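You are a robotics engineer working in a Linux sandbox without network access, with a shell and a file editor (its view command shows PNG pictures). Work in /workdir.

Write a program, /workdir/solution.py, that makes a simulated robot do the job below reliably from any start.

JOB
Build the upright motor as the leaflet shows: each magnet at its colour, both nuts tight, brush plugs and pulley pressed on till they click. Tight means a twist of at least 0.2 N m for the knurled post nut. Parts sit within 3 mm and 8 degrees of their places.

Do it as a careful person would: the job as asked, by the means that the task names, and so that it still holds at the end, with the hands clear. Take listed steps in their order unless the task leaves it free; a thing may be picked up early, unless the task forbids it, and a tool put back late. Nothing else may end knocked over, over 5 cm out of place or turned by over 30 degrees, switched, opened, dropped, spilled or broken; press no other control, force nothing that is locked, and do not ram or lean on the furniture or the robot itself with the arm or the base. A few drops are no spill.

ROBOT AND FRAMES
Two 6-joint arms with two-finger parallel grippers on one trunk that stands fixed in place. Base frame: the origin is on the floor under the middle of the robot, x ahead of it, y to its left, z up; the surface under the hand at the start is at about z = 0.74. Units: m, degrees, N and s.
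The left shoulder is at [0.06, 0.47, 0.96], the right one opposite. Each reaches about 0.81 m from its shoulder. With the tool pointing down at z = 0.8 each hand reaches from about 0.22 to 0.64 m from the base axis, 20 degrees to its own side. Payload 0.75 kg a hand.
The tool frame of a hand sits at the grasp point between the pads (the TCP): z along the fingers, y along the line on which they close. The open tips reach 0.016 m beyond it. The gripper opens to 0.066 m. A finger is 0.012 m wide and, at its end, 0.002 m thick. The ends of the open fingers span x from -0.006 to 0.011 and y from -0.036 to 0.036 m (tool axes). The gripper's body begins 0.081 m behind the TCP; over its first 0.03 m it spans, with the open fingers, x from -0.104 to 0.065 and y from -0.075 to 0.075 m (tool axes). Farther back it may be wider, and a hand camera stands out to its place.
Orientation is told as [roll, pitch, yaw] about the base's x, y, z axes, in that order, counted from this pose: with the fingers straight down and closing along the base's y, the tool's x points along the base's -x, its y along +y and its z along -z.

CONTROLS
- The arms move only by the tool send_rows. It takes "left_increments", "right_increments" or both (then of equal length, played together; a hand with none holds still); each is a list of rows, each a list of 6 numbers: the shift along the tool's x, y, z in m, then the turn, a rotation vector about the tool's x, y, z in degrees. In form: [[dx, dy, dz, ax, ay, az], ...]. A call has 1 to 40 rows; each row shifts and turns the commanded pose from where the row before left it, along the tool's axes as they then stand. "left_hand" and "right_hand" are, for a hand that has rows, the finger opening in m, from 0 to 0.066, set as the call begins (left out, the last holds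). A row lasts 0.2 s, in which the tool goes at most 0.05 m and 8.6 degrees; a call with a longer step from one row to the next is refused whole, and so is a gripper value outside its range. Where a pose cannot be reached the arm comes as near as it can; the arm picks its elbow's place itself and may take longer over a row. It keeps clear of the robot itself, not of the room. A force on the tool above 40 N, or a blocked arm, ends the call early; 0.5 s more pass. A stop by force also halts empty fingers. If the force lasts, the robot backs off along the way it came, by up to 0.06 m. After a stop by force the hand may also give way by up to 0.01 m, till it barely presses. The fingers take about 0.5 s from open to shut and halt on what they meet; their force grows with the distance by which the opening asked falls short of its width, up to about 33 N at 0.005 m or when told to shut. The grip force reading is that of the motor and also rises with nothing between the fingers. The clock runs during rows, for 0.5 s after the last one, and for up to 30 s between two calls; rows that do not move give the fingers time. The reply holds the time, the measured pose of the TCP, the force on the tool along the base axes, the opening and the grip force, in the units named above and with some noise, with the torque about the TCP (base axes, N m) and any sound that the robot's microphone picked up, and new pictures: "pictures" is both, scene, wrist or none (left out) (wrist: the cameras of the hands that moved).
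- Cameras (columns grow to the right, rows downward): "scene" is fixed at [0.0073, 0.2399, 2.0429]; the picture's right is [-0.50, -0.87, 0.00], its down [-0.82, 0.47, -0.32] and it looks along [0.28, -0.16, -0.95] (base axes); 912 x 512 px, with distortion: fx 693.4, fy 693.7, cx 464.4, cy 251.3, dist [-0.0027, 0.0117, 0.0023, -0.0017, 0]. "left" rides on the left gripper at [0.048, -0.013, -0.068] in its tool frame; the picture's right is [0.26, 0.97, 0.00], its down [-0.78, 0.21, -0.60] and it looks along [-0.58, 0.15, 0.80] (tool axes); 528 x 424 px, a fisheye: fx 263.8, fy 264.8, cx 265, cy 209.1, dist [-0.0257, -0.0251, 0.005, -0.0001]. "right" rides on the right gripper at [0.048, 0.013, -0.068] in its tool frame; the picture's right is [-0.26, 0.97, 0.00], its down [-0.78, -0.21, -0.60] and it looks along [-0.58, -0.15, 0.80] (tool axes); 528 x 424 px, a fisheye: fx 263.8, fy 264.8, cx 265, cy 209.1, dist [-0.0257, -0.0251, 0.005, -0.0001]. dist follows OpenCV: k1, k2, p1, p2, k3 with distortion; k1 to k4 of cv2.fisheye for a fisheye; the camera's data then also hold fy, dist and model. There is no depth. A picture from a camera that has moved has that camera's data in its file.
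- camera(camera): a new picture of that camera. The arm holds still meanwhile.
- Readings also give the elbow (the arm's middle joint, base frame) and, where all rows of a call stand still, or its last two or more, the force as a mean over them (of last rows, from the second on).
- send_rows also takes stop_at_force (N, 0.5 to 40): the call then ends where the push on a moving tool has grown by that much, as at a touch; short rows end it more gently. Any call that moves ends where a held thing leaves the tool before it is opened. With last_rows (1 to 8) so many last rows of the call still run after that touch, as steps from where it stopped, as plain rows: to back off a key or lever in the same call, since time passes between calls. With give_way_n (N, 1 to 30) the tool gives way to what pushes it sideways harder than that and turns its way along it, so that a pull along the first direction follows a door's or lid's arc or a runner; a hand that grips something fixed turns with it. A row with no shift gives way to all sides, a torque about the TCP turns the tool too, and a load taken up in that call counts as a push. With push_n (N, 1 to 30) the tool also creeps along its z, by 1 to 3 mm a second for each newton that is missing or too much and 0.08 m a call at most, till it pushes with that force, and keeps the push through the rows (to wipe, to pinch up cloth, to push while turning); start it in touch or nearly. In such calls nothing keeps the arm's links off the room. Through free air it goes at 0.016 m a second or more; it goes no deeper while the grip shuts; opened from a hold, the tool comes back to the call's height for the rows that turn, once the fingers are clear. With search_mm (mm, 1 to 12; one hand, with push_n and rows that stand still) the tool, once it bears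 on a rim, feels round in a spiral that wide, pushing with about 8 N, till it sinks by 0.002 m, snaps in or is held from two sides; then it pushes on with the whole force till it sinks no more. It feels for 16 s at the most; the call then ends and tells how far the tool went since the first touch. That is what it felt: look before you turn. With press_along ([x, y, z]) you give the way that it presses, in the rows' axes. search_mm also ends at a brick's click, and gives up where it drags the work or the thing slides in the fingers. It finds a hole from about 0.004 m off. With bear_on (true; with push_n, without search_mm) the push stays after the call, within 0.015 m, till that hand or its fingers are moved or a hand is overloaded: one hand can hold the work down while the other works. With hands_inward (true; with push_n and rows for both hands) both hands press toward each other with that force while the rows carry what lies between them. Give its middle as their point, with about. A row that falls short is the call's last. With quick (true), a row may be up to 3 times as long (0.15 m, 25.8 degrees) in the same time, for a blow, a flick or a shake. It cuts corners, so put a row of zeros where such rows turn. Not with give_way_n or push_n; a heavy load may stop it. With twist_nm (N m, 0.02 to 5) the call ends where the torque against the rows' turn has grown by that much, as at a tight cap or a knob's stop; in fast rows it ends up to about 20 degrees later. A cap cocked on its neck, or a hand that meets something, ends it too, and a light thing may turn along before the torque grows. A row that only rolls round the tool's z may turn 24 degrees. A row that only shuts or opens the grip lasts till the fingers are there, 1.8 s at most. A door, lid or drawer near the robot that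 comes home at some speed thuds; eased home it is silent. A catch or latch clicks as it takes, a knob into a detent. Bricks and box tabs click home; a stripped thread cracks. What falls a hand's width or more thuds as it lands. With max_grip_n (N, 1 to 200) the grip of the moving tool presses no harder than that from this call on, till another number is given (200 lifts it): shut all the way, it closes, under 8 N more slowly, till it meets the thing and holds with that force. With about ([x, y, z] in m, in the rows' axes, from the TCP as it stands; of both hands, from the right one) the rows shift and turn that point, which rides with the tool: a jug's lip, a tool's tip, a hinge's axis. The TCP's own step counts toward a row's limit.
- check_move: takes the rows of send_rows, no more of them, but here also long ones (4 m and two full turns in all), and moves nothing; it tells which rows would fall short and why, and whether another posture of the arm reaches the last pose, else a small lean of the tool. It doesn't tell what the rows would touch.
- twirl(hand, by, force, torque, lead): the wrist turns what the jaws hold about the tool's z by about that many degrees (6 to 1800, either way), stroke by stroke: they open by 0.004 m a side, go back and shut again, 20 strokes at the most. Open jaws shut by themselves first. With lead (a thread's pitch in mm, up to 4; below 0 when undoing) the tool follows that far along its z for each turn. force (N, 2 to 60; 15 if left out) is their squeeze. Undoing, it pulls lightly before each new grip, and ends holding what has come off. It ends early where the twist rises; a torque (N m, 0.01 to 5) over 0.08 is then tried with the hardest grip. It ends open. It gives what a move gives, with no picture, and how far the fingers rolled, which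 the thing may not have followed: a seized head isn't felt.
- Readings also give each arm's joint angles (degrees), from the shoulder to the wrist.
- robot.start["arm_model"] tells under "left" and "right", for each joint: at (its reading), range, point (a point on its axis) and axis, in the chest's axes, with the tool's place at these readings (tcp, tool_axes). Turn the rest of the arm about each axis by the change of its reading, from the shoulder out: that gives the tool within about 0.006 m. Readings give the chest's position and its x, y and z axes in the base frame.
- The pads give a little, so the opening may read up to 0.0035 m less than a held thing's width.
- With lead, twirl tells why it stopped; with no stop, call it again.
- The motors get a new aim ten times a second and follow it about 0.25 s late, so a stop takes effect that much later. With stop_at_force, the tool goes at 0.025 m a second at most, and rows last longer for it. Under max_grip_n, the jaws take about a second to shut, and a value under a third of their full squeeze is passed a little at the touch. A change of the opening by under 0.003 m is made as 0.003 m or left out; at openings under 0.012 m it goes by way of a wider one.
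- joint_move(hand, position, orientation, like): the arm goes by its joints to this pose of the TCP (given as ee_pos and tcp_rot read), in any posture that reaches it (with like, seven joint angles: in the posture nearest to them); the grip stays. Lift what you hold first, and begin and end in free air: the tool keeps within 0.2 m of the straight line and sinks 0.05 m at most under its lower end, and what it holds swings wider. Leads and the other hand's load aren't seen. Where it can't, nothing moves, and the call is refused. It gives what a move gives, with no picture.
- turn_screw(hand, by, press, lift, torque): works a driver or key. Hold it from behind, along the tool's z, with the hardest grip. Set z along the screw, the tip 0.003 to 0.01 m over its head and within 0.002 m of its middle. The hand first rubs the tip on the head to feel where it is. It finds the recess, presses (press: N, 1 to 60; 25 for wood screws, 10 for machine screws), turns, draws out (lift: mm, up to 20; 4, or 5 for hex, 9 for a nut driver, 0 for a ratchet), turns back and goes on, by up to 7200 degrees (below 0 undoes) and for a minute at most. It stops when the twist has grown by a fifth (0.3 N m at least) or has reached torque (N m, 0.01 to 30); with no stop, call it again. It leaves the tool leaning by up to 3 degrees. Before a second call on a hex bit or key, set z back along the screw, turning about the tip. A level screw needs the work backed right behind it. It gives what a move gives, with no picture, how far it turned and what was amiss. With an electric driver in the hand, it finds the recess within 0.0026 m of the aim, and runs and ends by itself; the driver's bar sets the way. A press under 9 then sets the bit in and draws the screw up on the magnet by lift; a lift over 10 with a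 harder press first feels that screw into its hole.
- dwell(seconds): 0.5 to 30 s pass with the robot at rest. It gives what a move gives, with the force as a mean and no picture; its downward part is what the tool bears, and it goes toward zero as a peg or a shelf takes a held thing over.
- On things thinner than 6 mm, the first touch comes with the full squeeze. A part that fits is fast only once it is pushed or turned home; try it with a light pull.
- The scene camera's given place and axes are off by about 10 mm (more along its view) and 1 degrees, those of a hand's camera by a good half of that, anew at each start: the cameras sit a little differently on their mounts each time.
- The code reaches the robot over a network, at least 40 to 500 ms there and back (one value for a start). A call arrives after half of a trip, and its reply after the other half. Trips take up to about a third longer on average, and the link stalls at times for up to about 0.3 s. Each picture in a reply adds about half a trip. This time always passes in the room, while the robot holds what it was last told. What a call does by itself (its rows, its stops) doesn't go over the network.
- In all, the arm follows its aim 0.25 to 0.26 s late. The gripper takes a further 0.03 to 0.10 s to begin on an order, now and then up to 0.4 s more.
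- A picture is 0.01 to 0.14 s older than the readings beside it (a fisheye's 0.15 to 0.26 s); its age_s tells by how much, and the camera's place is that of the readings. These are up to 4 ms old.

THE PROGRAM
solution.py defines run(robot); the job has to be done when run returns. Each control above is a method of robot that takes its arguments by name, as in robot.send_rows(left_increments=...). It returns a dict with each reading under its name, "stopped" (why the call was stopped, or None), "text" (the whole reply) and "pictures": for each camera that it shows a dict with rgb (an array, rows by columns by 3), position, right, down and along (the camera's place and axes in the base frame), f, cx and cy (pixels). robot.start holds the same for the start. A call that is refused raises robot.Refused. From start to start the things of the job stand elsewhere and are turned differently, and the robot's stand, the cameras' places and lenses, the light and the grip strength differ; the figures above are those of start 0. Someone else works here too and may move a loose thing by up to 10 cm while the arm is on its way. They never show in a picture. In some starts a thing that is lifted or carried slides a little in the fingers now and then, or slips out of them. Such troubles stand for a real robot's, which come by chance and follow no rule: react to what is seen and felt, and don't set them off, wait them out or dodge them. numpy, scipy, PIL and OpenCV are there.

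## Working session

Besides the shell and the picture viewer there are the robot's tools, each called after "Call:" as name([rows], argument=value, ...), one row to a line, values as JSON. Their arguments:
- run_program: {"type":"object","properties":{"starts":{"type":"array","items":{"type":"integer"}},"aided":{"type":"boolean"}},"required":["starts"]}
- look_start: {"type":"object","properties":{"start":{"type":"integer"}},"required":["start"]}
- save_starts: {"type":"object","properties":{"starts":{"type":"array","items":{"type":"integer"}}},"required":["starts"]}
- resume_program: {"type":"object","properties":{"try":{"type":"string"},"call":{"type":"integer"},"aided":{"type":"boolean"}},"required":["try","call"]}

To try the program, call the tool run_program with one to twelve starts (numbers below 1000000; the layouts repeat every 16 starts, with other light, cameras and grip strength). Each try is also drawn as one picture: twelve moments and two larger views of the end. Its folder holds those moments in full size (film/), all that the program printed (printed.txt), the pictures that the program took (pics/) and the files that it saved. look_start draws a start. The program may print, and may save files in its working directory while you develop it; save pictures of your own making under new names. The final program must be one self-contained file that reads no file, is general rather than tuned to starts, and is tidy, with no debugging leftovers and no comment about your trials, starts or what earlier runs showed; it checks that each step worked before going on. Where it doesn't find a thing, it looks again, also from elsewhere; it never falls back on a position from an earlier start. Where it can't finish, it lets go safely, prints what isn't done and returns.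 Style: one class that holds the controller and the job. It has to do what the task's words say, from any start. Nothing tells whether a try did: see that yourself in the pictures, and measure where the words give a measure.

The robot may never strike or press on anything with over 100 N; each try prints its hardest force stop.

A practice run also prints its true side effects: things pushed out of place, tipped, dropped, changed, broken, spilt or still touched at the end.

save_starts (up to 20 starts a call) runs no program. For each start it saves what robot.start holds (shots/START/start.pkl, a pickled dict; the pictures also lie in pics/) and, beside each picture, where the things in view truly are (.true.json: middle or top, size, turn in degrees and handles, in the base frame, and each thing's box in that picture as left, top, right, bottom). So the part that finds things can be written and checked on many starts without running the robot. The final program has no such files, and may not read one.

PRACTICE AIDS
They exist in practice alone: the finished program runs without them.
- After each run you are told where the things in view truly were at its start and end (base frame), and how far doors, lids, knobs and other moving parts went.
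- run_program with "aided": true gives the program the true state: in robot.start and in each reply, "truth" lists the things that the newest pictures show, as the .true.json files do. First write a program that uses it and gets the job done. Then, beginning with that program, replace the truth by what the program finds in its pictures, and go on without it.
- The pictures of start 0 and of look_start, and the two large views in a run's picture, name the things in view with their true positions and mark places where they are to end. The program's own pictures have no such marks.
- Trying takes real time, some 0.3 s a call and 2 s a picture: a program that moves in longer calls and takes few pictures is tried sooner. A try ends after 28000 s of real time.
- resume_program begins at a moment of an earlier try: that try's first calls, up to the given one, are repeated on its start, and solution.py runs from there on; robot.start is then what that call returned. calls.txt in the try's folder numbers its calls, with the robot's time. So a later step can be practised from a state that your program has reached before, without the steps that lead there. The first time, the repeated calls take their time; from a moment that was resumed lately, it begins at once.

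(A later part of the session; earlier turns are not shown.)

```bash
cd /workdir && cat src/d_parts.py && grep -n "def " src/f_seeing.py src/g_handling.py src/e_control.py
```

```text
# ------------------------------------------------------------------ the parts
# A part's frame has its origin under its middle and z upward as it sits in the motor.

ALL_ROUND, TWO_WAYS = range(0, 360, 15), (0, 180)
UPRIGHT = np.eye(4)
MAGNET_CHORD = 13.4


def on_side(height, middle, way=90):
    return shift(z=height) @ turn('y', way) @ shift(z=-middle)


def upside_down(height):
    return shift(z=height) @ turn('x', 180)


def is_lying(pose):
    return abs(pose[2, 2]) < 0.7


def kind_of(body, colour, width, hold, rests, spins=ALL_ROUND, bearings=(0,), raised=3, spare_holds=(), skews=(0,),
            rolls=(0,), flips=False, swivel=0, square=False, sunk=0, blind=0, entry=UPRIGHT, drift=0, proud=0, fastening=None):
    """Describes a kind of part.

    colour: in logs against the table. width, hold, bearings: the span, the point and the directions that the
    fingertips take; on a lying part the point is raised. spare_holds: other widths and points that will do to move it
    about, each with the angle by which it swings round as the fingers shut. skews: sideways leans of the hand for that.
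    rests: its poses on the table, the usual one first. rolls: how far it may lie rolled over from level.
    spins, flips: the turns that change nothing. swivel: how far it may twist about its z between the fingers.
    square: its flat sides keep it square between them.
    sunk: its height when it stands in the parts block. blind: up to this angle from above, it hides its own way in.
    entry: how it is tilted on that way. drift: how far it is led past its seat, along its x, so that a wall guides it.
    proud: how far it stands above its seat until it is fastened.
    """
    skin = skin_of(body)
    return Record(body=body, skin=skin, colour=colour, width=width, hold=np.array(hold, float), rests=rests, spins=spins,
                  bearings=bearings, raised=raised, spare_holds=spare_holds, skews=skews, rolls=rolls, flips=flips,
                  swivel=swivel, square=square, sunk=sunk, blind=blind, entry=entry, drift=drift, proud=proud,
                  fastening=fastening, middle=(skin.min(0) + skin.max(0)) / 2)


def magnet(colour):
    """A magnet's origin lies between its lower tips. It goes in with its lower end first along the ring's wall."""
    on_its_back = shift(0, -4, 25.1) @ turn('x', 12) @ on_side(-MAGNET_CHORD, 19.3)
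    return kind_of([prism(25.1, 0, 38.6, at=(-MAGNET_CHORD, 0), bore=19.75, arc=(-47.2, 47.2), vivid=True)], colour, 36.8,
                   (3.7, 0, 31), [shift(-5.9), on_its_back, on_side(0, 19.3, -90)], (0,), TWO_WAYS,
                   skews=(0, 10, -10), rolls=(0, 12, -12), flips=True, swivel=15, entry=turn('y', -13), drift=5)


RING = kind_of([prism(28.6, 0.4, 31, bore=25.65, edges='bottom sides', step=2),
                prism(28.05, 31, 32.4, bore=25.65, edges='top', step=2)],
               (-0.46, -0.46, -0.47), 58, (0, 0, 16), [UPRIGHT, on_side(29, 16)], flips=True)
RED_MAGNET, BLUE_MAGNET = magnet((-0.35, -0.95, -1.0)), magnet((-0.9, -0.74, -0.37))
ARMATURE = kind_of([prism(2, 0, 12.8, edges='sides'), prism(17.8, 12.8, 41.3), prism(18, 44.1, 51.2),
                    prism(4.4, 51.2, 51.7, edges='top'), prism(2.9, 51.2, 85, edges='top sides', step=1),
                    prism(1.9, 85, 96.5, edges='sides', step=1), prism(1.05, 96.5, 98, edges='top')],
                   (-0.4, -0.55, -0.62), 36, (0, 0, 42.5), [UPRIGHT, on_side(18, 45)], sunk=9.2)
COLLAR = kind_of([prism(7.3, 0, 8.2, bore=3.5, step=1)], (0.13, 0.18, 0.29), 15, (0, 0, 1.7), [UPRIGHT, on_side(7.4, 3.9)],
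                 flips=True)
BRIDGE = kind_of([prism(8, 0, 8, half=(58, 14), step=2,
                        holes=[(0, 0, 3.6), (14.5, 0, 3.1), (-14.5, 0, 3.1), (POST_Y, 0, 3.7), (-POST_Y, 0, 3.7)])],
                 (-0.36, -0.72, -0.77), 28, (0, 0, 1.7), [UPRIGHT], TWO_WAYS,
                 spare_holds=[(28, (side * x, 0, 1.7), swing)
                              for side in (1, -1) for x, swing in ((22, 0), (45, 0), (48, 10), (48, -10))],
                 skews=(0, 4, -4, 7, -7, 10, -10), square=True, blind=27)
NUT = kind_of([prism(6.4, -0.3, 3.5, bore=3.2, edges='bottom hole', step=1), prism(12.1, 3.5, 13, bore=3.2, step=1)],
              (0.1, 0.11, 0), 24.2, (0, 0, 3.8), [UPRIGHT, on_side(12.1, 8), upside_down(13)], proud=5.5, fastening='screw')
PLUG = kind_of([prism(1.3, 0, 2, edges='bottom', step=1), prism(2.55, 2, 17.2, edges='sides', step=1),
                prism(6.4, 17.2, 29.8, edges='bottom sides', step=1), prism(5.9, 29.8, 30.3, edges='top', step=1),
                prism(3.15, 30.3, 31, edges='top', step=1)],
               (-0.87, -0.88, -0.87), 13, (0, 0, 20), [on_side(6.4, 15.5), upside_down(31)], raised=5,
               spare_holds=[(5.1, (0, 0, 9), 0)], sunk=5.3, blind=23, proud=1.3, fastening='press')
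PULLEY = kind_of([prism(14.1, 0.4, 2.4, edges='bottom sides', step=1.2), prism(11, 2.4, 9.6, edges=''),
                  prism(14.1, 9.6, 11.3, edges='bottom sides', step=1.2),
                  prism(13.5, 11.3, 12, bore=2.7, edges='top', step=1.2)],
                 (0.14, 0.04, -0.6), 28, (0, 0, 1.7), [UPRIGHT, on_side(14.1, 6)], raised=4.3, flips=True, proud=1,
                 fastening='press')
BLOCK = kind_of([prism(0, 0, 22, half=(25, 62), step=3, holes=[(0, 33, 5.5), (0, -13.5, 3.2), (0, -46, 3.2)])],
                (0.01, -0.1, -0.28), 50, (0, 0, 11), [UPRIGHT], (0,))

FINGERTIP, TOE = np.array([3.3, 0, 16]), np.array([7.0, 0, 16])
SIGHT = np.array([-0.47, 0, 0.88])  # from the hand's camera to the fingertips
KEY_TOP, BRIDGE_TOP, SHOULDER, SHAFT_TOP = 22.6, 83.0, 99.5, 112.5


def mouth_at(height, play, host=None, aside=0):
    """An opening that a part's lower end has to find, on a fitted host or on the foot; best met aside along its x."""
    return Record(height=height, play=play, host=host, aside=aside)


# The leaflet's steps: name, kind, seat on the foot, and the mouths on the way down.
MAGNET_MOUTHS = [mouth_at(45.8, 2.2, 'ring', aside=-2)]
STEPS = (
    ('ring', RING, shift(z=13.8), [mouth_at(KEY_TOP, 1.3)]),
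    ('red magnet', RED_MAGNET, turn('z', 90) @ shift(MAGNET_CHORD, 0, 16.4), MAGNET_MOUTHS),
    ('blue magnet', BLUE_MAGNET, turn('z', -90) @ shift(MAGNET_CHORD, 0, 16.4), MAGNET_MOUTHS),
    ('armature', ARMATURE, shift(z=14.5), [mouth_at(42.4, 2.0), mouth_at(23, 0.9)]),
    ('collar', COLLAR, shift(z=66.3), [mouth_at(SHAFT_TOP, 2.0, 'armature'), mouth_at(SHOULDER, 0.9, 'armature')]),
    ('bridge', BRIDGE, shift(z=75) @ turn('z', 90),
     [mouth_at(SHAFT_TOP, 1.5, 'armature'), mouth_at(SHOULDER, 0.9), mouth_at(STUD_TOP, 0.9)]),
    ('left nut', NUT, shift(0, POST_Y, BRIDGE_TOP), [mouth_at(STUD_TOP + 0.8, 0.9)]),
    ('right nut', NUT, shift(0, -POST_Y, BRIDGE_TOP), [mouth_at(STUD_TOP + 0.8, 0.9)]),
    ('left plug', PLUG, shift(0, 14.5, 66.4), [mouth_at(BRIDGE_TOP, 0.8, 'bridge')]),
    ('right plug', PLUG, shift(0, -14.5, 66.4), [mouth_at(BRIDGE_TOP, 0.8, 'bridge')]),
    ('pulley', PULLEY, shift(z=SHOULDER), [mouth_at(SHAFT_TOP, 1.0)]))


def turns_freely(kind, pose):
    return kind.spins is ALL_ROUND and not is_lying(pose)


def yaws_of(kind, rest, step):
    """The turns on the table that make a part in this rest look different."""
    return (0,) if turns_freely(kind, rest) else range(0, 180 if kind.spins is TWO_WAYS else 360, step)


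def lines_up(kind, seat, pose, lenience=1.0):
    """Whether a pose lies straight over a seat."""
    off = to_six(invert(seat) @ pose)
    spin = 0 if kind.spins is ALL_ROUND else off[5]
    return length(off[:2]) < 2.6 * lenience and np.hypot(length(off[3:5]), spin) < 7 * lenience


def carries_for(kind, toppled):
    """The ways to hold a part: hand, tool pose in the part's frame, width, and whether that will do to put it in.

    A lying part is taken with the fingertips past its widest line.
    """
    holds = [(kind.width, kind.hold + [0, 0, kind.raised * toppled], 0), *kind.spare_holds]
    steep = [side * lean for side in (1, -1) for lean in (35, 40, 45, 50, *range(60, 141, 10))]
    leans, rolls = (steep, kind.rolls) if toppled else (range(-55, 56, 5), (0,))
    for hand, lean, bearing, roll, hold, skew in product(HANDS, leans, kind.bearings, rolls, holds, kind.skews):
        width, at, swing = hold[0], shift(*hold[1]), hold[2]
        depth = 2.2 + 2.8 * np.sin(np.radians(lean)) ** 8 + abs(roll) / 4 if toppled else 0
        facing = turn('z', bearing + roll + swing) @ turn('x', skew) @ turn('y', -lean) @ POINTING_DOWN
        grip = at @ facing @ shift(*[0, 0, depth] - FINGERTIP)
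        yield Record(hand=hand, grip=grip, width=width, swing=at @ turn('z', swing) @ invert(at), clumsy=1 + abs(swing) / 3,
                     exact=hold is holds[0] and not skew and (toppled or abs(lean) <= 40))


def equivalents(kind, poses, skews=(0,)):
    """For each of the poses, all those that look the same and can be gripped as well."""
    lying = is_lying(poses[0])
    spins = np.add.outer(TWO_WAYS, skews).ravel() if lying and kind.spins is ALL_ROUND else kind.spins
    flips = [UPRIGHT, upside_down(2 * kind.middle[2])] if lying and kind.flips else [UPRIGHT]
    return np.array(poses)[:, None] @ np.array([turn('z', spin) @ flip for spin in spins for flip in flips])


def clearance(body, pose, cloud):
    """About how far a body of convex solids stays from a cloud of points."""
    local = apply(invert(pose), cloud[length(cloud - pose[:3, 3]) < 200])
    return min((local @ solid.planes[:, :3].T + solid.planes[:, 3]).max(1).min(initial=50) for solid in body)


def fit_resting(views, kind, poses, others, unevenness=0.3):
    """Fits a part that rests on the table, starting from each of the poses."""
    frame = shift(*apply(poses[0], kind.middle))
    spread = [2, 2, unevenness, 0.02, 0.02, 0.01 if turns_freely(kind, poses[0]) else 4]
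    return best_fit(views, kind.body, poses, spread, others, frame=frame)


def likely_places(plan_at, free, kind, rest):
    """The poses of a resting part, from the plans' corner, at which its edges match best."""
    scores, ways = np.zeros(free.shape, np.float32), np.zeros(free.shape)
    for yaw in yaws_of(kind, rest, 6):
        score = match_on_plan(plan_at, kind.body, turn('z', yaw) @ rest) * free
        ways[score > scores], scores = yaw, np.maximum(scores, score)
    for _ in range(5):
        i, j = np.unravel_index(scores.argmax(), scores.shape)
        cv2.circle(scores, (int(j), int(i)), 8, 0, -1)
        yield shift(CELL * i, CELL * j) @ turn('z', ways[i, j]) @ rest


def clearest(views, kind, pose, others):
    """The views, by how well they show a part; the best one first."""
    points, place = apply(pose, kind.skin[::5]), pose[:3, 3]
    return sorted(views, key=lambda view: -in_sight(view, points, others).mean() ** 2 / length(view.camera[:3, 3] - place))


def ways_to_rest(views, kind, rest, place, others):
    """For each way that a part in this rest may point, the pose near a place that matches the clearest view best."""
    poses = [shift(*place) @ turn('z', yaw) @ rest for yaw in yaws_of(kind, rest, 10)]
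    view = clearest(views, kind, poses[0], others)[0]
    return search(view, kind.body, poses, lattice((18, 18, 0), (1.2, 1.2, 1)), 1.2, others)


def relief(bodies, points):
    """The heights of upright bodies over points on the table."""
    heights = points[:, 2]
    for body, pose in bodies:
        local = apply(invert(pose), points)[:, :2]
        for solid in body:
            heights = np.maximum(heights, np.where(within(solid, local - solid.at, -0.5), pose[2, 3] + solid.high, 0))
    return heights


def ways_to_perch(views, kind, motor):
    """The poses in which a part that has dropped onto the motor, and lies there at a slant, matches the pictures best."""
    foot, span, spots = motor[0][1], 150, lattice((50, 70), (2, 2)).astype(int)
    heights = relief(motor, apply(foot, lattice((span, span, 0), (1, 1, 1)))).reshape(2 * span + 1, -1) - foot[2, 3]
    maps, step = [edge_maps(view, 2.0, kind.body[0].vivid) for view in views], min(int(400 / np.ptp(kind.skin)), 24)
    slants = [from_six([0, 0, 0, *angles]) for angles in lattice((42, 42, 0), (14, 14, 1)) if length(angles) < 45]
    poses = [slant @ turn('z', yaw) @ kind.rests[0] for slant in slants for yaw in yaws_of(kind, kind.rests[0], step)]
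    poses += [turn('z', yaw) @ rest for rest in kind.rests[1:] for yaw in yaws_of(kind, rest, step)]
    poses += [slant for slant in slants if is_lying(kind.rests[0])]
    scores, ways = np.zeros(len(spots)), np.zeros((len(spots), 4, 4))
    for pose in poses:
        pose = shift(*-apply(pose, kind.middle)) @ pose
        skin = apply(pose, kind.skin[::len(kind.skin) // 150 + 1])
        i, j = (spots[:, None] + skin[:, :2].round().astype(int) + span).T
        shifts = np.c_[spots, (heights[i, j] - skin[:, 2:]).max(0)] @ foot[:3, :3].T
        score = sum(match_edges(view, edges, kind.body, foot @ pose, shifts, (), 40) for view, edges in zip(views, maps))
        better = score > scores
        scores[better], ways[better] = score[better], foot @ pose
        ways[better, :3, 3] += shifts[better]
    for _ in range(20):
        best = scores.argmax()
        scores[length(spots - spots[best]) < 5] = 0
        yield ways[best]


def examine(views, kind, pose, others, perched=False):
    """Fits a loose part in the views that show it best, and rates it by its edges and its colour."""
    views = clearest(views, kind, pose, others)[:4]
    if perched:
        spread, frame = [4, 4, 4, 9, 9, 0.01 if turns_freely(kind, pose) else 9], shift(*apply(pose, kind.middle))
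        pose = fit(views, kind.body, pose, spread, others, frame=frame, reaches=(6, 5, 4, 3, 2)).pose
    found = fit_resting(views, kind, [pose], others)
    tints = [colour for colour in (tint(view, kind.body, found.pose, others) for view in views) if colour is not None]
    off = np.median(tints, 0) - kind.colour + 0.25 * perched if len(tints) > 1 else np.full(3, 9.0)
    hue, hue_off = kind.colour - np.mean(kind.colour), off - off.mean()
    hue_off -= hue * np.clip(hue_off @ hue / (hue @ hue), 0, 1)  # colours are deeper in the shade
    found.merit = found.support * found.seen / (found.seen + 8) - (1 + perched) * hue_off @ hue_off - off.mean() ** 2 / 2
    return found


src/f_seeing.py:3:    def debug(self, *a): pass
src/f_seeing.py:5:    def note_sighting(self, view, found):
src/f_seeing.py:12:        def unpack(x):
src/f_seeing.py:15:        def errors(x):
src/f_seeing.py:32:    def move_motor(self, foot):
src/f_seeing.py:38:    def find_foot(self, hand):
src/f_seeing.py:52:    def sight_motor(self, view, doubt):
src/f_seeing.py:58:    def survey(self, hand):
src/f_seeing.py:73:    def get_bearings(self):
src/f_seeing.py:86:    def spot_parts(self, views, parts, middle, span):
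src/f_seeing.py:111:    def spot_on_motor(self, part):
src/f_seeing.py:128:    def lose(self, part, near, how):
src/f_seeing.py:132:    def find(self, part):
src/f_seeing.py:149:    def refit_loose(self, part, view, doubt):
src/f_seeing.py:157:    def confirm(self, part, view, doubt):
src/f_seeing.py:168:    def confirm_neighbours(self, part, view):
src/f_seeing.py:180:    def fit_held(self, hand, view, loosened):
src/f_seeing.py:189:        def change(found):
src/f_seeing.py:192:        def merit(found):
src/f_seeing.py:213:    def refit_held(self, hand, view):
src/f_seeing.py:225:    def refit_motor(self, view):
src/f_seeing.py:243:    def refit_host(self, part, view):
src/f_seeing.py:255:    def gap_under(self, part, view):
src/f_seeing.py:269:    def check_seated(self, hand, part, proud):
src/g_handling.py:3:    def reach_for(self, part, plan):
src/g_handling.py:35:    def pick(self, part, plan):
src/g_handling.py:53:    def let_go(self, hand, pose):
src/g_handling.py:60:    def set_down(self, hand, pose):
src/g_handling.py:71:    def empty_hands(self):
src/g_handling.py:78:    def over_seat(self, seat, mouth, height=0):
src/g_handling.py:87:    def align(self, part, plan):
src/g_handling.py:107:    def thread(self, hand, place, play, depth, doubt, pecks):
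src/g_handling.py:145:    def lower(self, hand, goal):
src/g_handling.py:151:    def slide(self, hand, goal):
src/g_handling.py:160:    def enter(self, hand, seat, doubt, pecks):
src/g_handling.py:174:    def put_in(self, part, plan):
src/g_handling.py:189:    def bring(self, part):
src/g_handling.py:203:    def press(self, hand, point, most):
src/g_handling.py:214:    def press_home(self, part):
src/g_handling.py:234:    def nut_stance(self, hand, nut, height):
src/g_handling.py:240:    def leave_nut(self, hand, nut, why):
src/g_handling.py:245:    def wind_back(self, hand, nut, angle, point):
src/g_handling.py:257:    def tighten(self, hand, nut):
src/g_handling.py:274:    def run_down(self, hand, nut):
src/g_handling.py:295:    def screw_down(self, nut):
src/g_handling.py:312:    def install(self, part):
src/g_handling.py:332:    def stand_clear(self):
src/g_handling.py:342:    def build(self):
src/g_handling.py:351:def run(robot):
src/e_control.py:15:def poor_sight(tools, kind):
src/e_control.py:21:def cheapest_chain(start, table, seat):
src/e_control.py:43:    def __init__(self, robot):
src/e_control.py:60:    def reading(self, hand):
src/e_control.py:65:    def angles(self, hand):
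src/e_control.py:69:    def aims(self, hand):
src/e_control.py:73:    def tool(self, hand):
src/e_control.py:78:    def carried(self, hand):
src/e_control.py:82:    def opening(self, hand):
src/e_control.py:85:    def wrist_torque(self, hand):
src/e_control.py:89:    def camera_mount(self, hand):
src/e_control.py:96:    def look(self, hand):
src/e_control.py:102:    def situate(self, view):
src/e_control.py:111:    def play(self, hand, rows, end, opening=None, **options):
src/e_control.py:135:    def send(self, hand, path, rest=1, may_stop=False, **options):
src/e_control.py:157:    def roll(self, hand, angle, step, wait=0, **options):
src/e_control.py:167:    def squeeze(self, hand, opening, **options):
src/e_control.py:170:    def reachable(self, hand, tool, reach=590):
src/e_control.py:176:    def aloft(self, hand, tool):
src/e_control.py:184:    def travel(self, hand, goal, opening=None, rest=1):
src/e_control.py:188:        def upright_way(tool):
src/e_control.py:203:    def park(self, hand):
src/e_control.py:209:    def make_way_for(self, hand):
src/e_control.py:214:    def nearer_hand(self, pose):
src/e_control.py:217:    def look_at(self, hand, place, distance, bearing=0, slant=25, roll=0):
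src/e_control.py:234:    def glide(self, hand, goal, pace=8.0, **options):
src/e_control.py:243:    def lift(self, hand, height):
src/e_control.py:246:    def settle(self, hand, goal, tolerance=1.2, tries=5, point=FINGERTIP):
src/e_control.py:259:    def steer(self, hand, q, point, way, spin=0.0):
src/e_control.py:267:    def bounce(self, hand, q, height=22.0, guided=False):
src/e_control.py:280:    def loaded(self, hand, q, point, force):
src/e_control.py:288:    def strain(self, hand, tools):
src/e_control.py:300:    def scenery(self, *without):
src/e_control.py:305:    def motor(self):
src/e_control.py:310:    def on_motor(self, pose):
src/e_control.py:313:    def cloud(self, without):
src/e_control.py:316:    def crowding(self, hand, tool, opening, cloud):
src/e_control.py:325:    def free_opening(self, hand, tool, part):
src/e_control.py:330:        def cost(opening):
src/e_control.py:337:    def free_places(self, part, rest):
src/e_control.py:346:    def route(self, part, rest):
src/e_control.py:354:        def station(poses, rise, spare, inexact):
src/e_control.py:386:    def plan_carry(self, part):
src/e_control.py:399:    def easiest(self, hand, tools, part, opening, costs=0):
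src/e_control.py:408:    def stance_over(self, part, point, opening):
src/e_control.py:417:    def place_for(self, hand):
```

```bash
cd /workdir && cat src/f_seeing.py && sed -n 1,78p src/g_handling.py && sed -n 186,202p src/g_handling.py && sed -n 312,352p src/g_handling.py
```

```text
    # ---------------------------------------------------------- finding things

    def debug(self, *a): pass

    def note_sighting(self, view, found):
        """Adds a fit of the motor if it is sound, then solves for the foot's place and for both arms' joint offsets."""
        self.sightings.pop((view.hand, *view.angles), None)
        if found.support < 0.7 - 0.08 * self.parts['ring'].fitted or found.seen < 60:
            return False
        self.sightings[(view.hand, *view.angles)] = invert(view.camera) @ found.pose, min(found.seen / 250, 1)

        def unpack(x):
            return shift(*x[:3]) @ turn('z', x[3]), {'left': x[4:10], 'right': x[10:]}

        def errors(x):
            foot, offsets = unpack(x)
            terms = [(x[2] - TABLE_HEIGHT) / 1.5, x[4:10] / JOINT_OFFSET_SPREAD, x[10:] / JOINT_OFFSET_SPREAD]
            for (hand, *q), (seen, weight) in self.sightings.items():
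                arm = self.arms[hand]
                error = to_six(invert(foot) @ forward(arm.shoulder, q + offsets[hand]) @ arm.mount @ seen)
                terms.append(weight * error / [0.5, 0.5, 0.5, 0.25, 0.25, 0.2])
            return np.hstack(terms)

        start = np.r_[found.pose[:3, 3], heading(found.pose[:2, 0]), self.arms['left'].offsets, self.arms['right'].offsets]
        foot, offsets = unpack(least_squares(errors, start, loss='soft_l1', f_scale=2).x)
        self.move_motor(foot)
        self.table = foot[2, 3]
        for hand in HANDS:
            self.arms[hand].offsets = offsets[hand]
        return True

    def move_motor(self, foot):
        for part in self.parts.values():
            if part.fitted:
                part.pose = foot @ invert(self.foot) @ part.pose
        self.foot = foot

    def find_foot(self, hand):
        middle = np.array([430, 0]) if self.foot is None else self.foot[:2, 3]
        body, others = self.motor()
        riders = [(rider, invert(self.foot) @ pose) for rider, pose in others if self.on_motor(pose)]
        for offset in ((0, 0), (0, 130), (0, -130), (-100, 0), (100, 0)):
            view = self.look_at(hand, middle + offset, 290)
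            found = spot_motor(view, body, self.table, riders)
            if self.foot is not None:
                found = max(found, fit_motor(view, body, self.foot, 8, others), key=lambda fitted: fitted.support)
            self.debug('spot', None, FOOT, found, hand)
            if self.note_sighting(view, found):
                return view
        raise RuntimeError('the motor foot is nowhere to be seen')

    def sight_motor(self, view, doubt):
        body, others = self.motor()
        found = fit_motor(self.situate(view), body, self.foot, doubt, others)
        self.debug('calibrate', None, FOOT, found, to_six(invert(self.foot) @ found.pose))
        return self.note_sighting(view, found)

    def survey(self, hand):
        """Pictures of this arm's side of the table. Those that show the foot tell the joints' offsets."""
        round_foot = [((0, 0), *stance) for stance in ((235, 0, 35, 50), (235, 0, 35, -50), (240, -20, 45), (240, 20, 25))]
        veer = (0, 25, -25)[self.surveys % 3]
        round_table = [((x, HANDS[hand] * y), 250, 0, 17 + x // 20, veer)
                       for x, y in ((140, 60), (-140, 30), (-150, 130), (-140, 230), (0, 230), (140, 220))]
        views = [self.find_foot(hand)]
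        for offset, *stance in round_foot + round_table:
            views.append(self.look_at(hand, self.foot[:2, 3] + offset, *stance))
            if not self.sight_motor(views[-1], 8) and len(views) < 6:
                self.sight_motor(views[-1], 18)
        if sum(self.sight_motor(view, 6) for view in views) < 5:
            raise RuntimeError('the motor foot is not seen in one place from all sides')
        return views

    def get_bearings(self):
        """Calibrates both arms and finds all loose parts."""
        loose = [part for part in self.parts.values() if not part.fitted]
        for part in loose:
            part.pose = part.last_seen = None
        self.oriented, self.sightings = False, {}
        views = self.survey('right') + self.survey('left')
        self.spot_parts([self.situate(view) for view in views], loose, self.foot[:2, 3] + [15, 15], (230, 315))
        self.oriented, self.surveys = True, self.surveys + 1
        if self.area is None:
            places = [pose[:2, 3] for _, pose in self.scenery()]
            self.area = Delaunay(np.vstack([places, self.foot[:2, 3] + lattice((100, 150), (100, 150))]))

    def spot_parts(self, views, parts, middle, span):
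        """Finds loose parts within a span round a place: the large ones first, and each standing or lying as usual first."""
        corner, size = middle - span, (2 * np.array(span) / CELL).astype(int)
        origin = shift(*corner, self.table)
        plan_at, guesses = cache(lambda height: edge_plan(views, corner, size, self.table + height)), {}
        for usual, part in product((True, False), sorted(parts, key=lambda part: -len(part.kind.skin))):
            kind, others = part.kind, self.scenery(part)
            rests = [rest for rest in kind.rests if usual == (is_lying(rest) == is_lying(kind.rests[0]))]
            rests += [shift(z=kind.sunk)] * bool(usual and kind.sunk)
            if not rests or not usual and guesses[part.name].merit > CERTAIN:
                continue
            free = np.ones(size, np.float32)
            for body, pose in others:
                if body is not BLOCK.body:
                    cells = ((apply(pose, skin_of(body))[:, :2] - corner) / CELL).astype(np.int32)
                    cv2.fillConvexPoly(free, cv2.convexHull(cells[:, ::-1].copy()), 0)
            poses = [origin @ pose for rest in rests for pose in likely_places(plan_at, free, kind, rest)]
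            if not usual:
                place = [*apply(guesses[part.name].pose, kind.middle)[:2], self.table]
                poses += [pose for rest in rests for pose in ways_to_rest(views, kind, rest, place, others)]
            rated = [examine(views, kind, pose, others) for pose in poses]
            found = guesses[part.name] = max(rated if usual else [*rated, guesses[part.name]], key=lambda guess: guess.merit)
            self.debug('spotted', None, None, found, (part.name, found.merit, apply(invert(self.foot) @ found.pose, kind.middle), tilt(found.pose)))
            part.pose = found.pose if found.merit > LIKELY and not self.on_motor(found.pose) else None

    def spot_on_motor(self, part):
        """Looks for a part that may have dropped onto the motor, or even into its seat; if in doubt, on the table too."""
        views = [self.look_at(hand, self.foot[:2, 3], 225, *stance) for hand in HANDS for stance in ((-20, 40), (20, 20))]
        for view in views:
            self.refit_motor(view)
        kind, others, back = part.kind, self.scenery(), invert(self.foot)
        poses = [shift(z=z) @ self.foot @ part.seat for z in (0, 5, 10)]
        poses += ways_to_perch(views, kind, [(body, pose) for body, pose in others if self.on_motor(pose)])
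        found = max((examine(views, kind, pose, others, perched=True) for pose in poses), key=lambda guess: guess.merit)
        self.debug('perched', views[1], kind.body, found, (part.name, found.merit, apply(invert(self.foot) @ found.pose, kind.middle), tilt(found.pose)))
        if found.merit < CERTAIN:
            self.get_bearings()
        if found.merit > LIKELY and part.pose is None:
            part.pose = self.foot @ back @ found.pose
            part.fitted = any(lines_up(kind, part.seat, pose) and pose[2, 3] < part.seat[2, 3] + kind.proud + 2.6
                              for pose in equivalents(kind, [back @ found.pose])[0])

    def lose(self, part, near, how):
        part.pose, part.last_seen, part.fitted = None, near, False
        raise RuntimeError(f'the {part.name} {how}')

    def find(self, part):
        """Makes sure that the foot and this part are known, and looks for what has gone astray."""
        for lost in self.parts.values():
            if self.oriented and lost.last_seen is not None:
                hand, near, lost.last_seen = self.nearer_hand(lost.last_seen), lost.last_seen[:2, 3], None
                views = [self.look_at(hand, near + offset, 225, slant=20)
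                         for offset in ((50, 60), (50, -60), (-60, -60), (-60, 60))]
                self.spot_parts(views, [lost], near, (150, 150))
        if part.pose is None and self.oriented:
            self.spot_on_motor(part)
        if not self.oriented:
            self.get_bearings()
        if part.pose is None:
            raise RuntimeError(f'the {part.name} is nowhere to be seen')

    # ---------------------------------------------------------- measuring from near by

    def refit_loose(self, part, view, doubt):
        """Fits a loose part that lies within so many mm of where it was last seen."""
        others, middle = self.scenery(part), shift(*apply(part.pose, part.kind.middle))
        yaws = (0,) if turns_freely(part.kind, part.pose) else range(-9, 10, 3)
        poses = [middle @ turn('z', yaw) @ invert(middle) @ part.pose for yaw in yaws]
        poses = search(view, part.kind.body, poses, lattice((doubt, doubt, 0), (doubt / 10, doubt / 10, 1)), 1.2, others)
        return fit_resting([view], part.kind, poses[:3], others, 1.0)

    def confirm(self, part, view, doubt):
        """Measures a loose part anew. Seen from low down, a small shift is rather put down to the table's height."""
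        found = self.refit_loose(part, view, doubt)
        self.debug('rest', view, part.kind.body, found, (part.name, to_six(invert(part.pose) @ found.pose)))
        if found.support < 0.55:
            self.lose(part, part.pose, 'is not where it was')
        before, now = (apply(pose, part.kind.middle) for pose in (part.pose, found.pose))
        sight = now - view.camera[:3, 3]
        trust = sight / np.square([doubt / 4, doubt / 4, 0.7])
        part.pose = shift(*sight * (trust @ (before - now)) / (trust @ sight)) @ found.pose

    def confirm_neighbours(self, part, view):
        """Checks that the loose things in plain sight round a part have not been moved."""
        for other in self.parts.values():
            if other is not part and other.pose is not None and not other.fitted:
                skin = apply(other.pose, other.kind.skin)
                near = length(skin.mean(0) - view.camera[:3, 3]) < 260
                if near and in_sight(view, skin, self.scenery(other)).mean() > 0.8:
                    found = self.refit_loose(other, view, 6)
                    self.debug('neighbour', None, None, found, other.name)
                    if found.support < 0.35:
                        self.lose(other, other.pose, 'is not where it was')

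    def fit_held(self, hand, view, loosened):
        """Fits the part between the fingers, in which it only turns when it has been loosened.

        The picture tells little of its distance, so that is kept unless the part has slid up or down.
        """
        part, expected, others = self.arms[hand].held, self.carried(hand), self.scenery()
        body, pivot = part.kind.body, self.tool(hand) @ shift(*FINGERTIP) @ turn('y', heading(SIGHT[::-2]))
        angles, play = (range(-18, 19, 3), 2) if loosened else ((0,), 0.05)

        def change(found):
            return to_six(invert(pivot) @ found.pose @ invert(expected) @ pivot)

        def merit(found):
            return found.seen * (found.support - 0.3 - length(change(found) * [1, 2, 1, 0.5, 0.5, 0.5]) / 90)

        hold, swivel = shift(*part.kind.hold), part.kind.swivel
        poses = [pivot @ turn('y', angle) @ invert(pivot) @ expected @ hold @ turn('z', yaw) @ invert(hold)
                 for angle in angles for yaw in range(-swivel, swivel + 1, 5)]
        poses = search(view, body, poses, lattice((5, 2, 8), (0.5, 0.5, 1)) @ pivot[:3, :3].T, 1.0, others)
        rocking = 0.1 if part.kind.square and not loosened else play + 0.35
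        spread = [1.5, 0.5, 1.5, rocking + swivel / 15, play, rocking + swivel / 9]
        found = max((fit([view], body, pose, spread, others, frame=pivot) for pose in (expected, *poses[:5])), key=merit)
        moved, up = change(found)[:3] - [0, 0, part.illusion], pivot[2, :3]
        trust = up / np.square([0.4, 2, max(0.8, 42 / np.ptp(part.kind.skin[:, 0]))])
        slide, noise = trust @ moved / (trust @ up), max(2.2, 3.5 / np.sqrt(trust @ up))
        slide *= slide < -noise or loosened and slide > noise
        if found.seen:
            ray = visible_edges(view, body, found.pose, others)[0].mean(0) - view.camera[:3, 3]
            found.pose = shift(*ray * (slide * up[2] - change(found)[2]) / (ray @ pivot[:3, 2])) @ found.pose
        found.illusion = np.clip(part.illusion + 0.5 * (moved[2] - slide * up[2]), -2, 2)
        self.debug('held', view, body, found, (change(found), 'loose', moved, 'slide', slide, loosened))
        return found

    def refit_held(self, hand, view):
        """Measures how the part sits between the fingers, and tells whether it could be made out."""
        part = self.arms[hand].held
        found = self.fit_held(hand, view, part.struck)
        if found.support < 0.65 and not part.struck:
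            turned = self.fit_held(hand, view, True)
            found = turned if turned.support > found.support + 0.12 else found
        if found.support > 0.45:
            part.grip, part.illusion = invert(found.pose) @ self.tool(hand), found.illusion
        view.obstacles.append((part.kind.body, self.carried(hand)))
        return found.support > 0.45

    def refit_motor(self, view):
        """Measures the foot anew, and takes the fitted parts along with it."""
        body, others = self.motor()
        level = shift(*self.foot[:2, 3], self.table) @ turn('z', heading(self.foot[:2, 0]))
        for doubt, yaws in ((4, (0,)), (12, range(-4, 5, 2)), (24, range(-15, 16, 3))):
            shifts = lattice((doubt, doubt, 0), (doubt / 16, doubt / 16, 1))
            pose = search(view, body, [level @ turn('z', yaw) for yaw in yaws], shifts, 1.2, others)[0]
            found = fit([view], body, pose, [2, 2, 0.3, 0.05, 0.05, 1], others)
            self.debug('foot', view if found.support < 0.7 else None, body, found, to_six(invert(self.foot) @ found.pose))
            if found.seen < 50:
                return
            if found.support > 0.6:
                self.move_motor(found.pose)
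                return
        if found.support < 0.45 and found.seen > 100:
            self.oriented = False
            raise RuntimeError('the motor foot is not where it was')

    def refit_host(self, part, view):
        """Measures how a fitted part lies within its play."""
        seat, others = self.foot @ part.seat, self.scenery(part)
        play, lean = (0.2, 1) if part.kind is ARMATURE else (1, 0)
        poses = [seat @ from_six([0, 0, 0, *angles]) for angles in lattice((lean, lean, 0), (1, 1, 1))]
        poses = search(view, part.kind.body, poses, lattice((2 * play, 2 * play, 0), (0.4, 0.4, 1)), 1.0, others)
        spread = [play, play, 0.3, lean + 0.05, lean + 0.05, 1 if part.kind is BRIDGE else 0.01]
        found = best_fit([view], part.kind.body, [part.pose, *poses[:3]], spread, others, prior=seat)
        self.debug('host', view, part.kind.body, found, (part.name, to_six(invert(seat) @ found.pose)))
        if found.support > 0.6 and found.seen > 40 and tilt(found.pose) < 1.6:
            part.pose = found.pose

    def gap_under(self, part, view):
        """Measures how far above its seat a part stands in the motor; infinite if it is not seen there."""
        self.refit_motor(view)
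        seat, others = self.foot @ part.seat, self.scenery(part)
        poses = [search(view, part.kind.body, [shift(z=z) @ seat], lattice((2, 2, 1), (0.5, 0.5, 1)), 1.0, others)[0]
                 for z in (0, 3, 6, 9)]
        spread = [0.4, 0.4, 3, 2, 2, 0.01 if part.kind.spins is ALL_ROUND else 4]
        found = best_fit([view], part.kind.body, poses, spread, others, prior=seat)
        self.debug('placed', view, part.kind.body, found, to_six(invert(seat) @ found.pose))
        if found.support < 0.62 or found.seen < 20 or not lines_up(part.kind, seat, found.pose):
            return np.inf
        part.pose = found.pose
        return found.pose[2, 3] - seat[2, 3]

    def check_seated(self, hand, part, proud):
        """Checks from where the hand is, and if need be from elsewhere, that a part is down on its seat."""
        gap = self.gap_under(part, self.look(hand))
        for bearing in (-15, 20):
            if gap > proud + 2.6:
                gap = min(gap, self.gap_under(part, self.look_at(hand, self.foot[:2, 3], 215, bearing, 40)))
        if gap == np.inf:
            self.lose(part, self.foot, 'is not on its seat')
        if gap > proud + 2.6:
            part.fitted = False
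            raise RuntimeError(f'the {part.name} stands {gap:.0f} mm above its seat')

    # ---------------------------------------------------------- taking and putting

    def reach_for(self, part, plan):
        """Brings the open fingers down on either side of a loose part, measuring it on the way."""
        hand, across = plan.hand, (part.pose @ plan.grip)[:3, 1]
        rise = apply(part.pose, part.kind.skin)[:, 2].max() - apply(part.pose @ plan.grip, FINGERTIP)[2] + 10
        above = shift(*rise * ([0, 0, 1] - across[2] * across) / (1 - across[2] ** 2))
        self.make_way_for(hand)
        self.travel(hand, self.reachable(hand, shift(z=28) @ above @ part.pose @ plan.grip), WIDE_OPEN)
        view = self.look(hand)
        self.confirm(part, view, 12)
        self.confirm_neighbours(part, view)
        part.failures.append(plan)  # until it has come off
        goal = part.pose @ plan.grip
        self.glide(hand, above @ goal, opening=self.free_opening(hand, goal, part))
        tolerance = np.clip((self.opening(hand) - part.width) / 6, 1.2, 2)
        self.settle(hand, above @ goal, tolerance)
        self.confirm(part, self.look(hand), 4)
        goal = part.pose @ plan.grip
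        sunk = self.table + 0.6 - apply(goal, skin_of(fingers(self.opening(hand))))[:, 2].min()
        goal[2, 3] += max(sunk, 0)
        self.glide(hand, goal, pace=4)
        if abs(across[2]) < 0.25:
            self.settle(hand, goal, tolerance, 2)
        else:  # the lower finger reaches under the part and would flick it away on the way up
            self.glide(hand, goal, pace=2)
        self.debug('at grasp', None, None, None, (to_six(invert(goal) @ self.tool(hand)), self.tool(hand)[2, 3] - goal[2, 3], sunk, self.opening(hand), self.reply[hand + '_wrist_force']))
        if self.tool(hand)[2, 3] > goal[2, 3] + 3.5:
            self.lift(hand, 30)
            self.lose(part, part.pose, 'is in the way of the fingers')
        if sunk > 0 and abs(across[2]) > 0.06:  # of two fingers at unlike heights, the lower one is to feel the table
            self.glide(hand, shift(z=-3) @ self.tool(hand))
            self.debug('felt', None, None, None, (self.tool(hand)[2, 3] - goal[2, 3], self.reply[hand + '_wrist_force']))

    def pick(self, part, plan):
        hand, arm = plan.hand, self.arms[plan.hand]
        part.pose, part.width = plan.start, plan.width
        self.reach_for(part, plan)
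        opening, tool = self.opening(hand), self.tool(hand)
        if self.squeeze(hand, 0, max_grip_n=200, may_stop=True):
            tool = self.tool(hand)
        self.debug('shut', None, None, None, (self.opening(hand), self.reply[hand + '_finger_force'], self.reply[hand + '_wrist_force']))
        if abs(self.opening(hand) + 1 - part.width) > min(4, part.width / 2 + 0.5):
            self.squeeze(hand, opening, may_stop=True)
            self.lose(part, part.pose, 'was not gripped well')
        grip = invert(part.pose) @ tool
        part.grip = invert(plan.swing) @ grip @ shift(y=(invert(grip) @ plan.grip)[1, 3])
        part.home, part.pose, arm.held = part.pose @ plan.swing, None, part
        part.struck, part.illusion = False, 0.0
        self.lift(hand, 30)
        self.refit_held(hand, self.look(hand))

    def let_go(self, hand, pose):
        arm = self.arms[hand]
        part, arm.held = arm.held, None
        part.pose = pose
        self.squeeze(hand, self.free_opening(hand, self.tool(hand), part))
        self.lift(hand, 36)

    def set_down(self, hand, pose):
        """Puts the held part on the table."""
        part = self.arms[hand].held
        self.travel(hand, self.reachable(hand, shift(z=25) @ pose @ part.grip))
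        self.refit_held(hand, self.look(hand))
        self.glide(hand, shift(z=8) @ pose @ part.grip)
        self.settle(hand, shift(z=8) @ pose @ part.grip, 2.0, 3)
        self.glide(hand, shift(z=-3) @ pose @ part.grip, pace=2)
        self.debug('set down', None, None, None, to_six(invert(pose) @ self.carried(hand)))
        self.let_go(hand, shift(*self.carried(hand)[:2, 3] - pose[:2, 3]) @ pose)

    def empty_hands(self):
        for hand, arm in self.arms.items():
            if arm.held:
                self.set_down(hand, self.place_for(hand))

    # ---------------------------------------------------------- putting a part in

    def over_seat(self, seat, mouth, height=0):
        self.let_go(hand, self.foot @ shift(z=part.kind.proud) @ part.seat)
        self.check_seated(hand, part, part.kind.proud)

    def bring(self, part):
        """Takes a loose part to its seat, by way of the table where one carry will not do."""
        for _ in range(4):
            plan = self.plan_carry(part)
            self.pick(part, plan)
            if plan.seat is not None:
                self.put_in(part, plan)
                return
            self.set_down(plan.hand, plan.end @ plan.swing)
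            part.failures.pop()
        raise RuntimeError(f'the {part.name} gets no nearer to its place')

    # ---------------------------------------------------------- pressing home

    def install(self, part):
        """Does one step of the leaflet, and begins it anew after a mishap. Tells whether it is done."""
        self.clicked = False
        for _ in range(9):
            try:
                self.empty_hands()
                self.find(part)
                if not part.fitted:
                    self.bring(part)
                if part.kind.fastening == 'screw':
                    self.screw_down(part)
                elif part.kind.fastening == 'press' and not self.clicked:
                    self.press_home(part)
                part.done, part.pose = True, self.foot @ part.seat
                return True
            except (RuntimeError, ValueError) as mishap:
                print(f'{part.name}: {mishap}')
                self.debug('MISHAP', None, None, None, mishap)
        return False

    def stand_clear(self):
        for _ in range(3):
            try:
                self.empty_hands()
                for hand in HANDS:
                    self.park(hand)
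                return
            except (RuntimeError, ValueError) as mishap:
                print(f'while standing clear: {mishap}')

    def build(self):
        to_do = [name for name, *_ in STEPS]
        while to_do and self.install(self.parts[to_do[0]]):
            self.debug('DONE', None, None, None, to_do[0])
            del to_do[0]
        self.stand_clear()
        print('Not done: ' + ', '.join(to_do) if to_do else 'The motor is built.')


def run(robot):
    MotorBuilder(robot).build()
```

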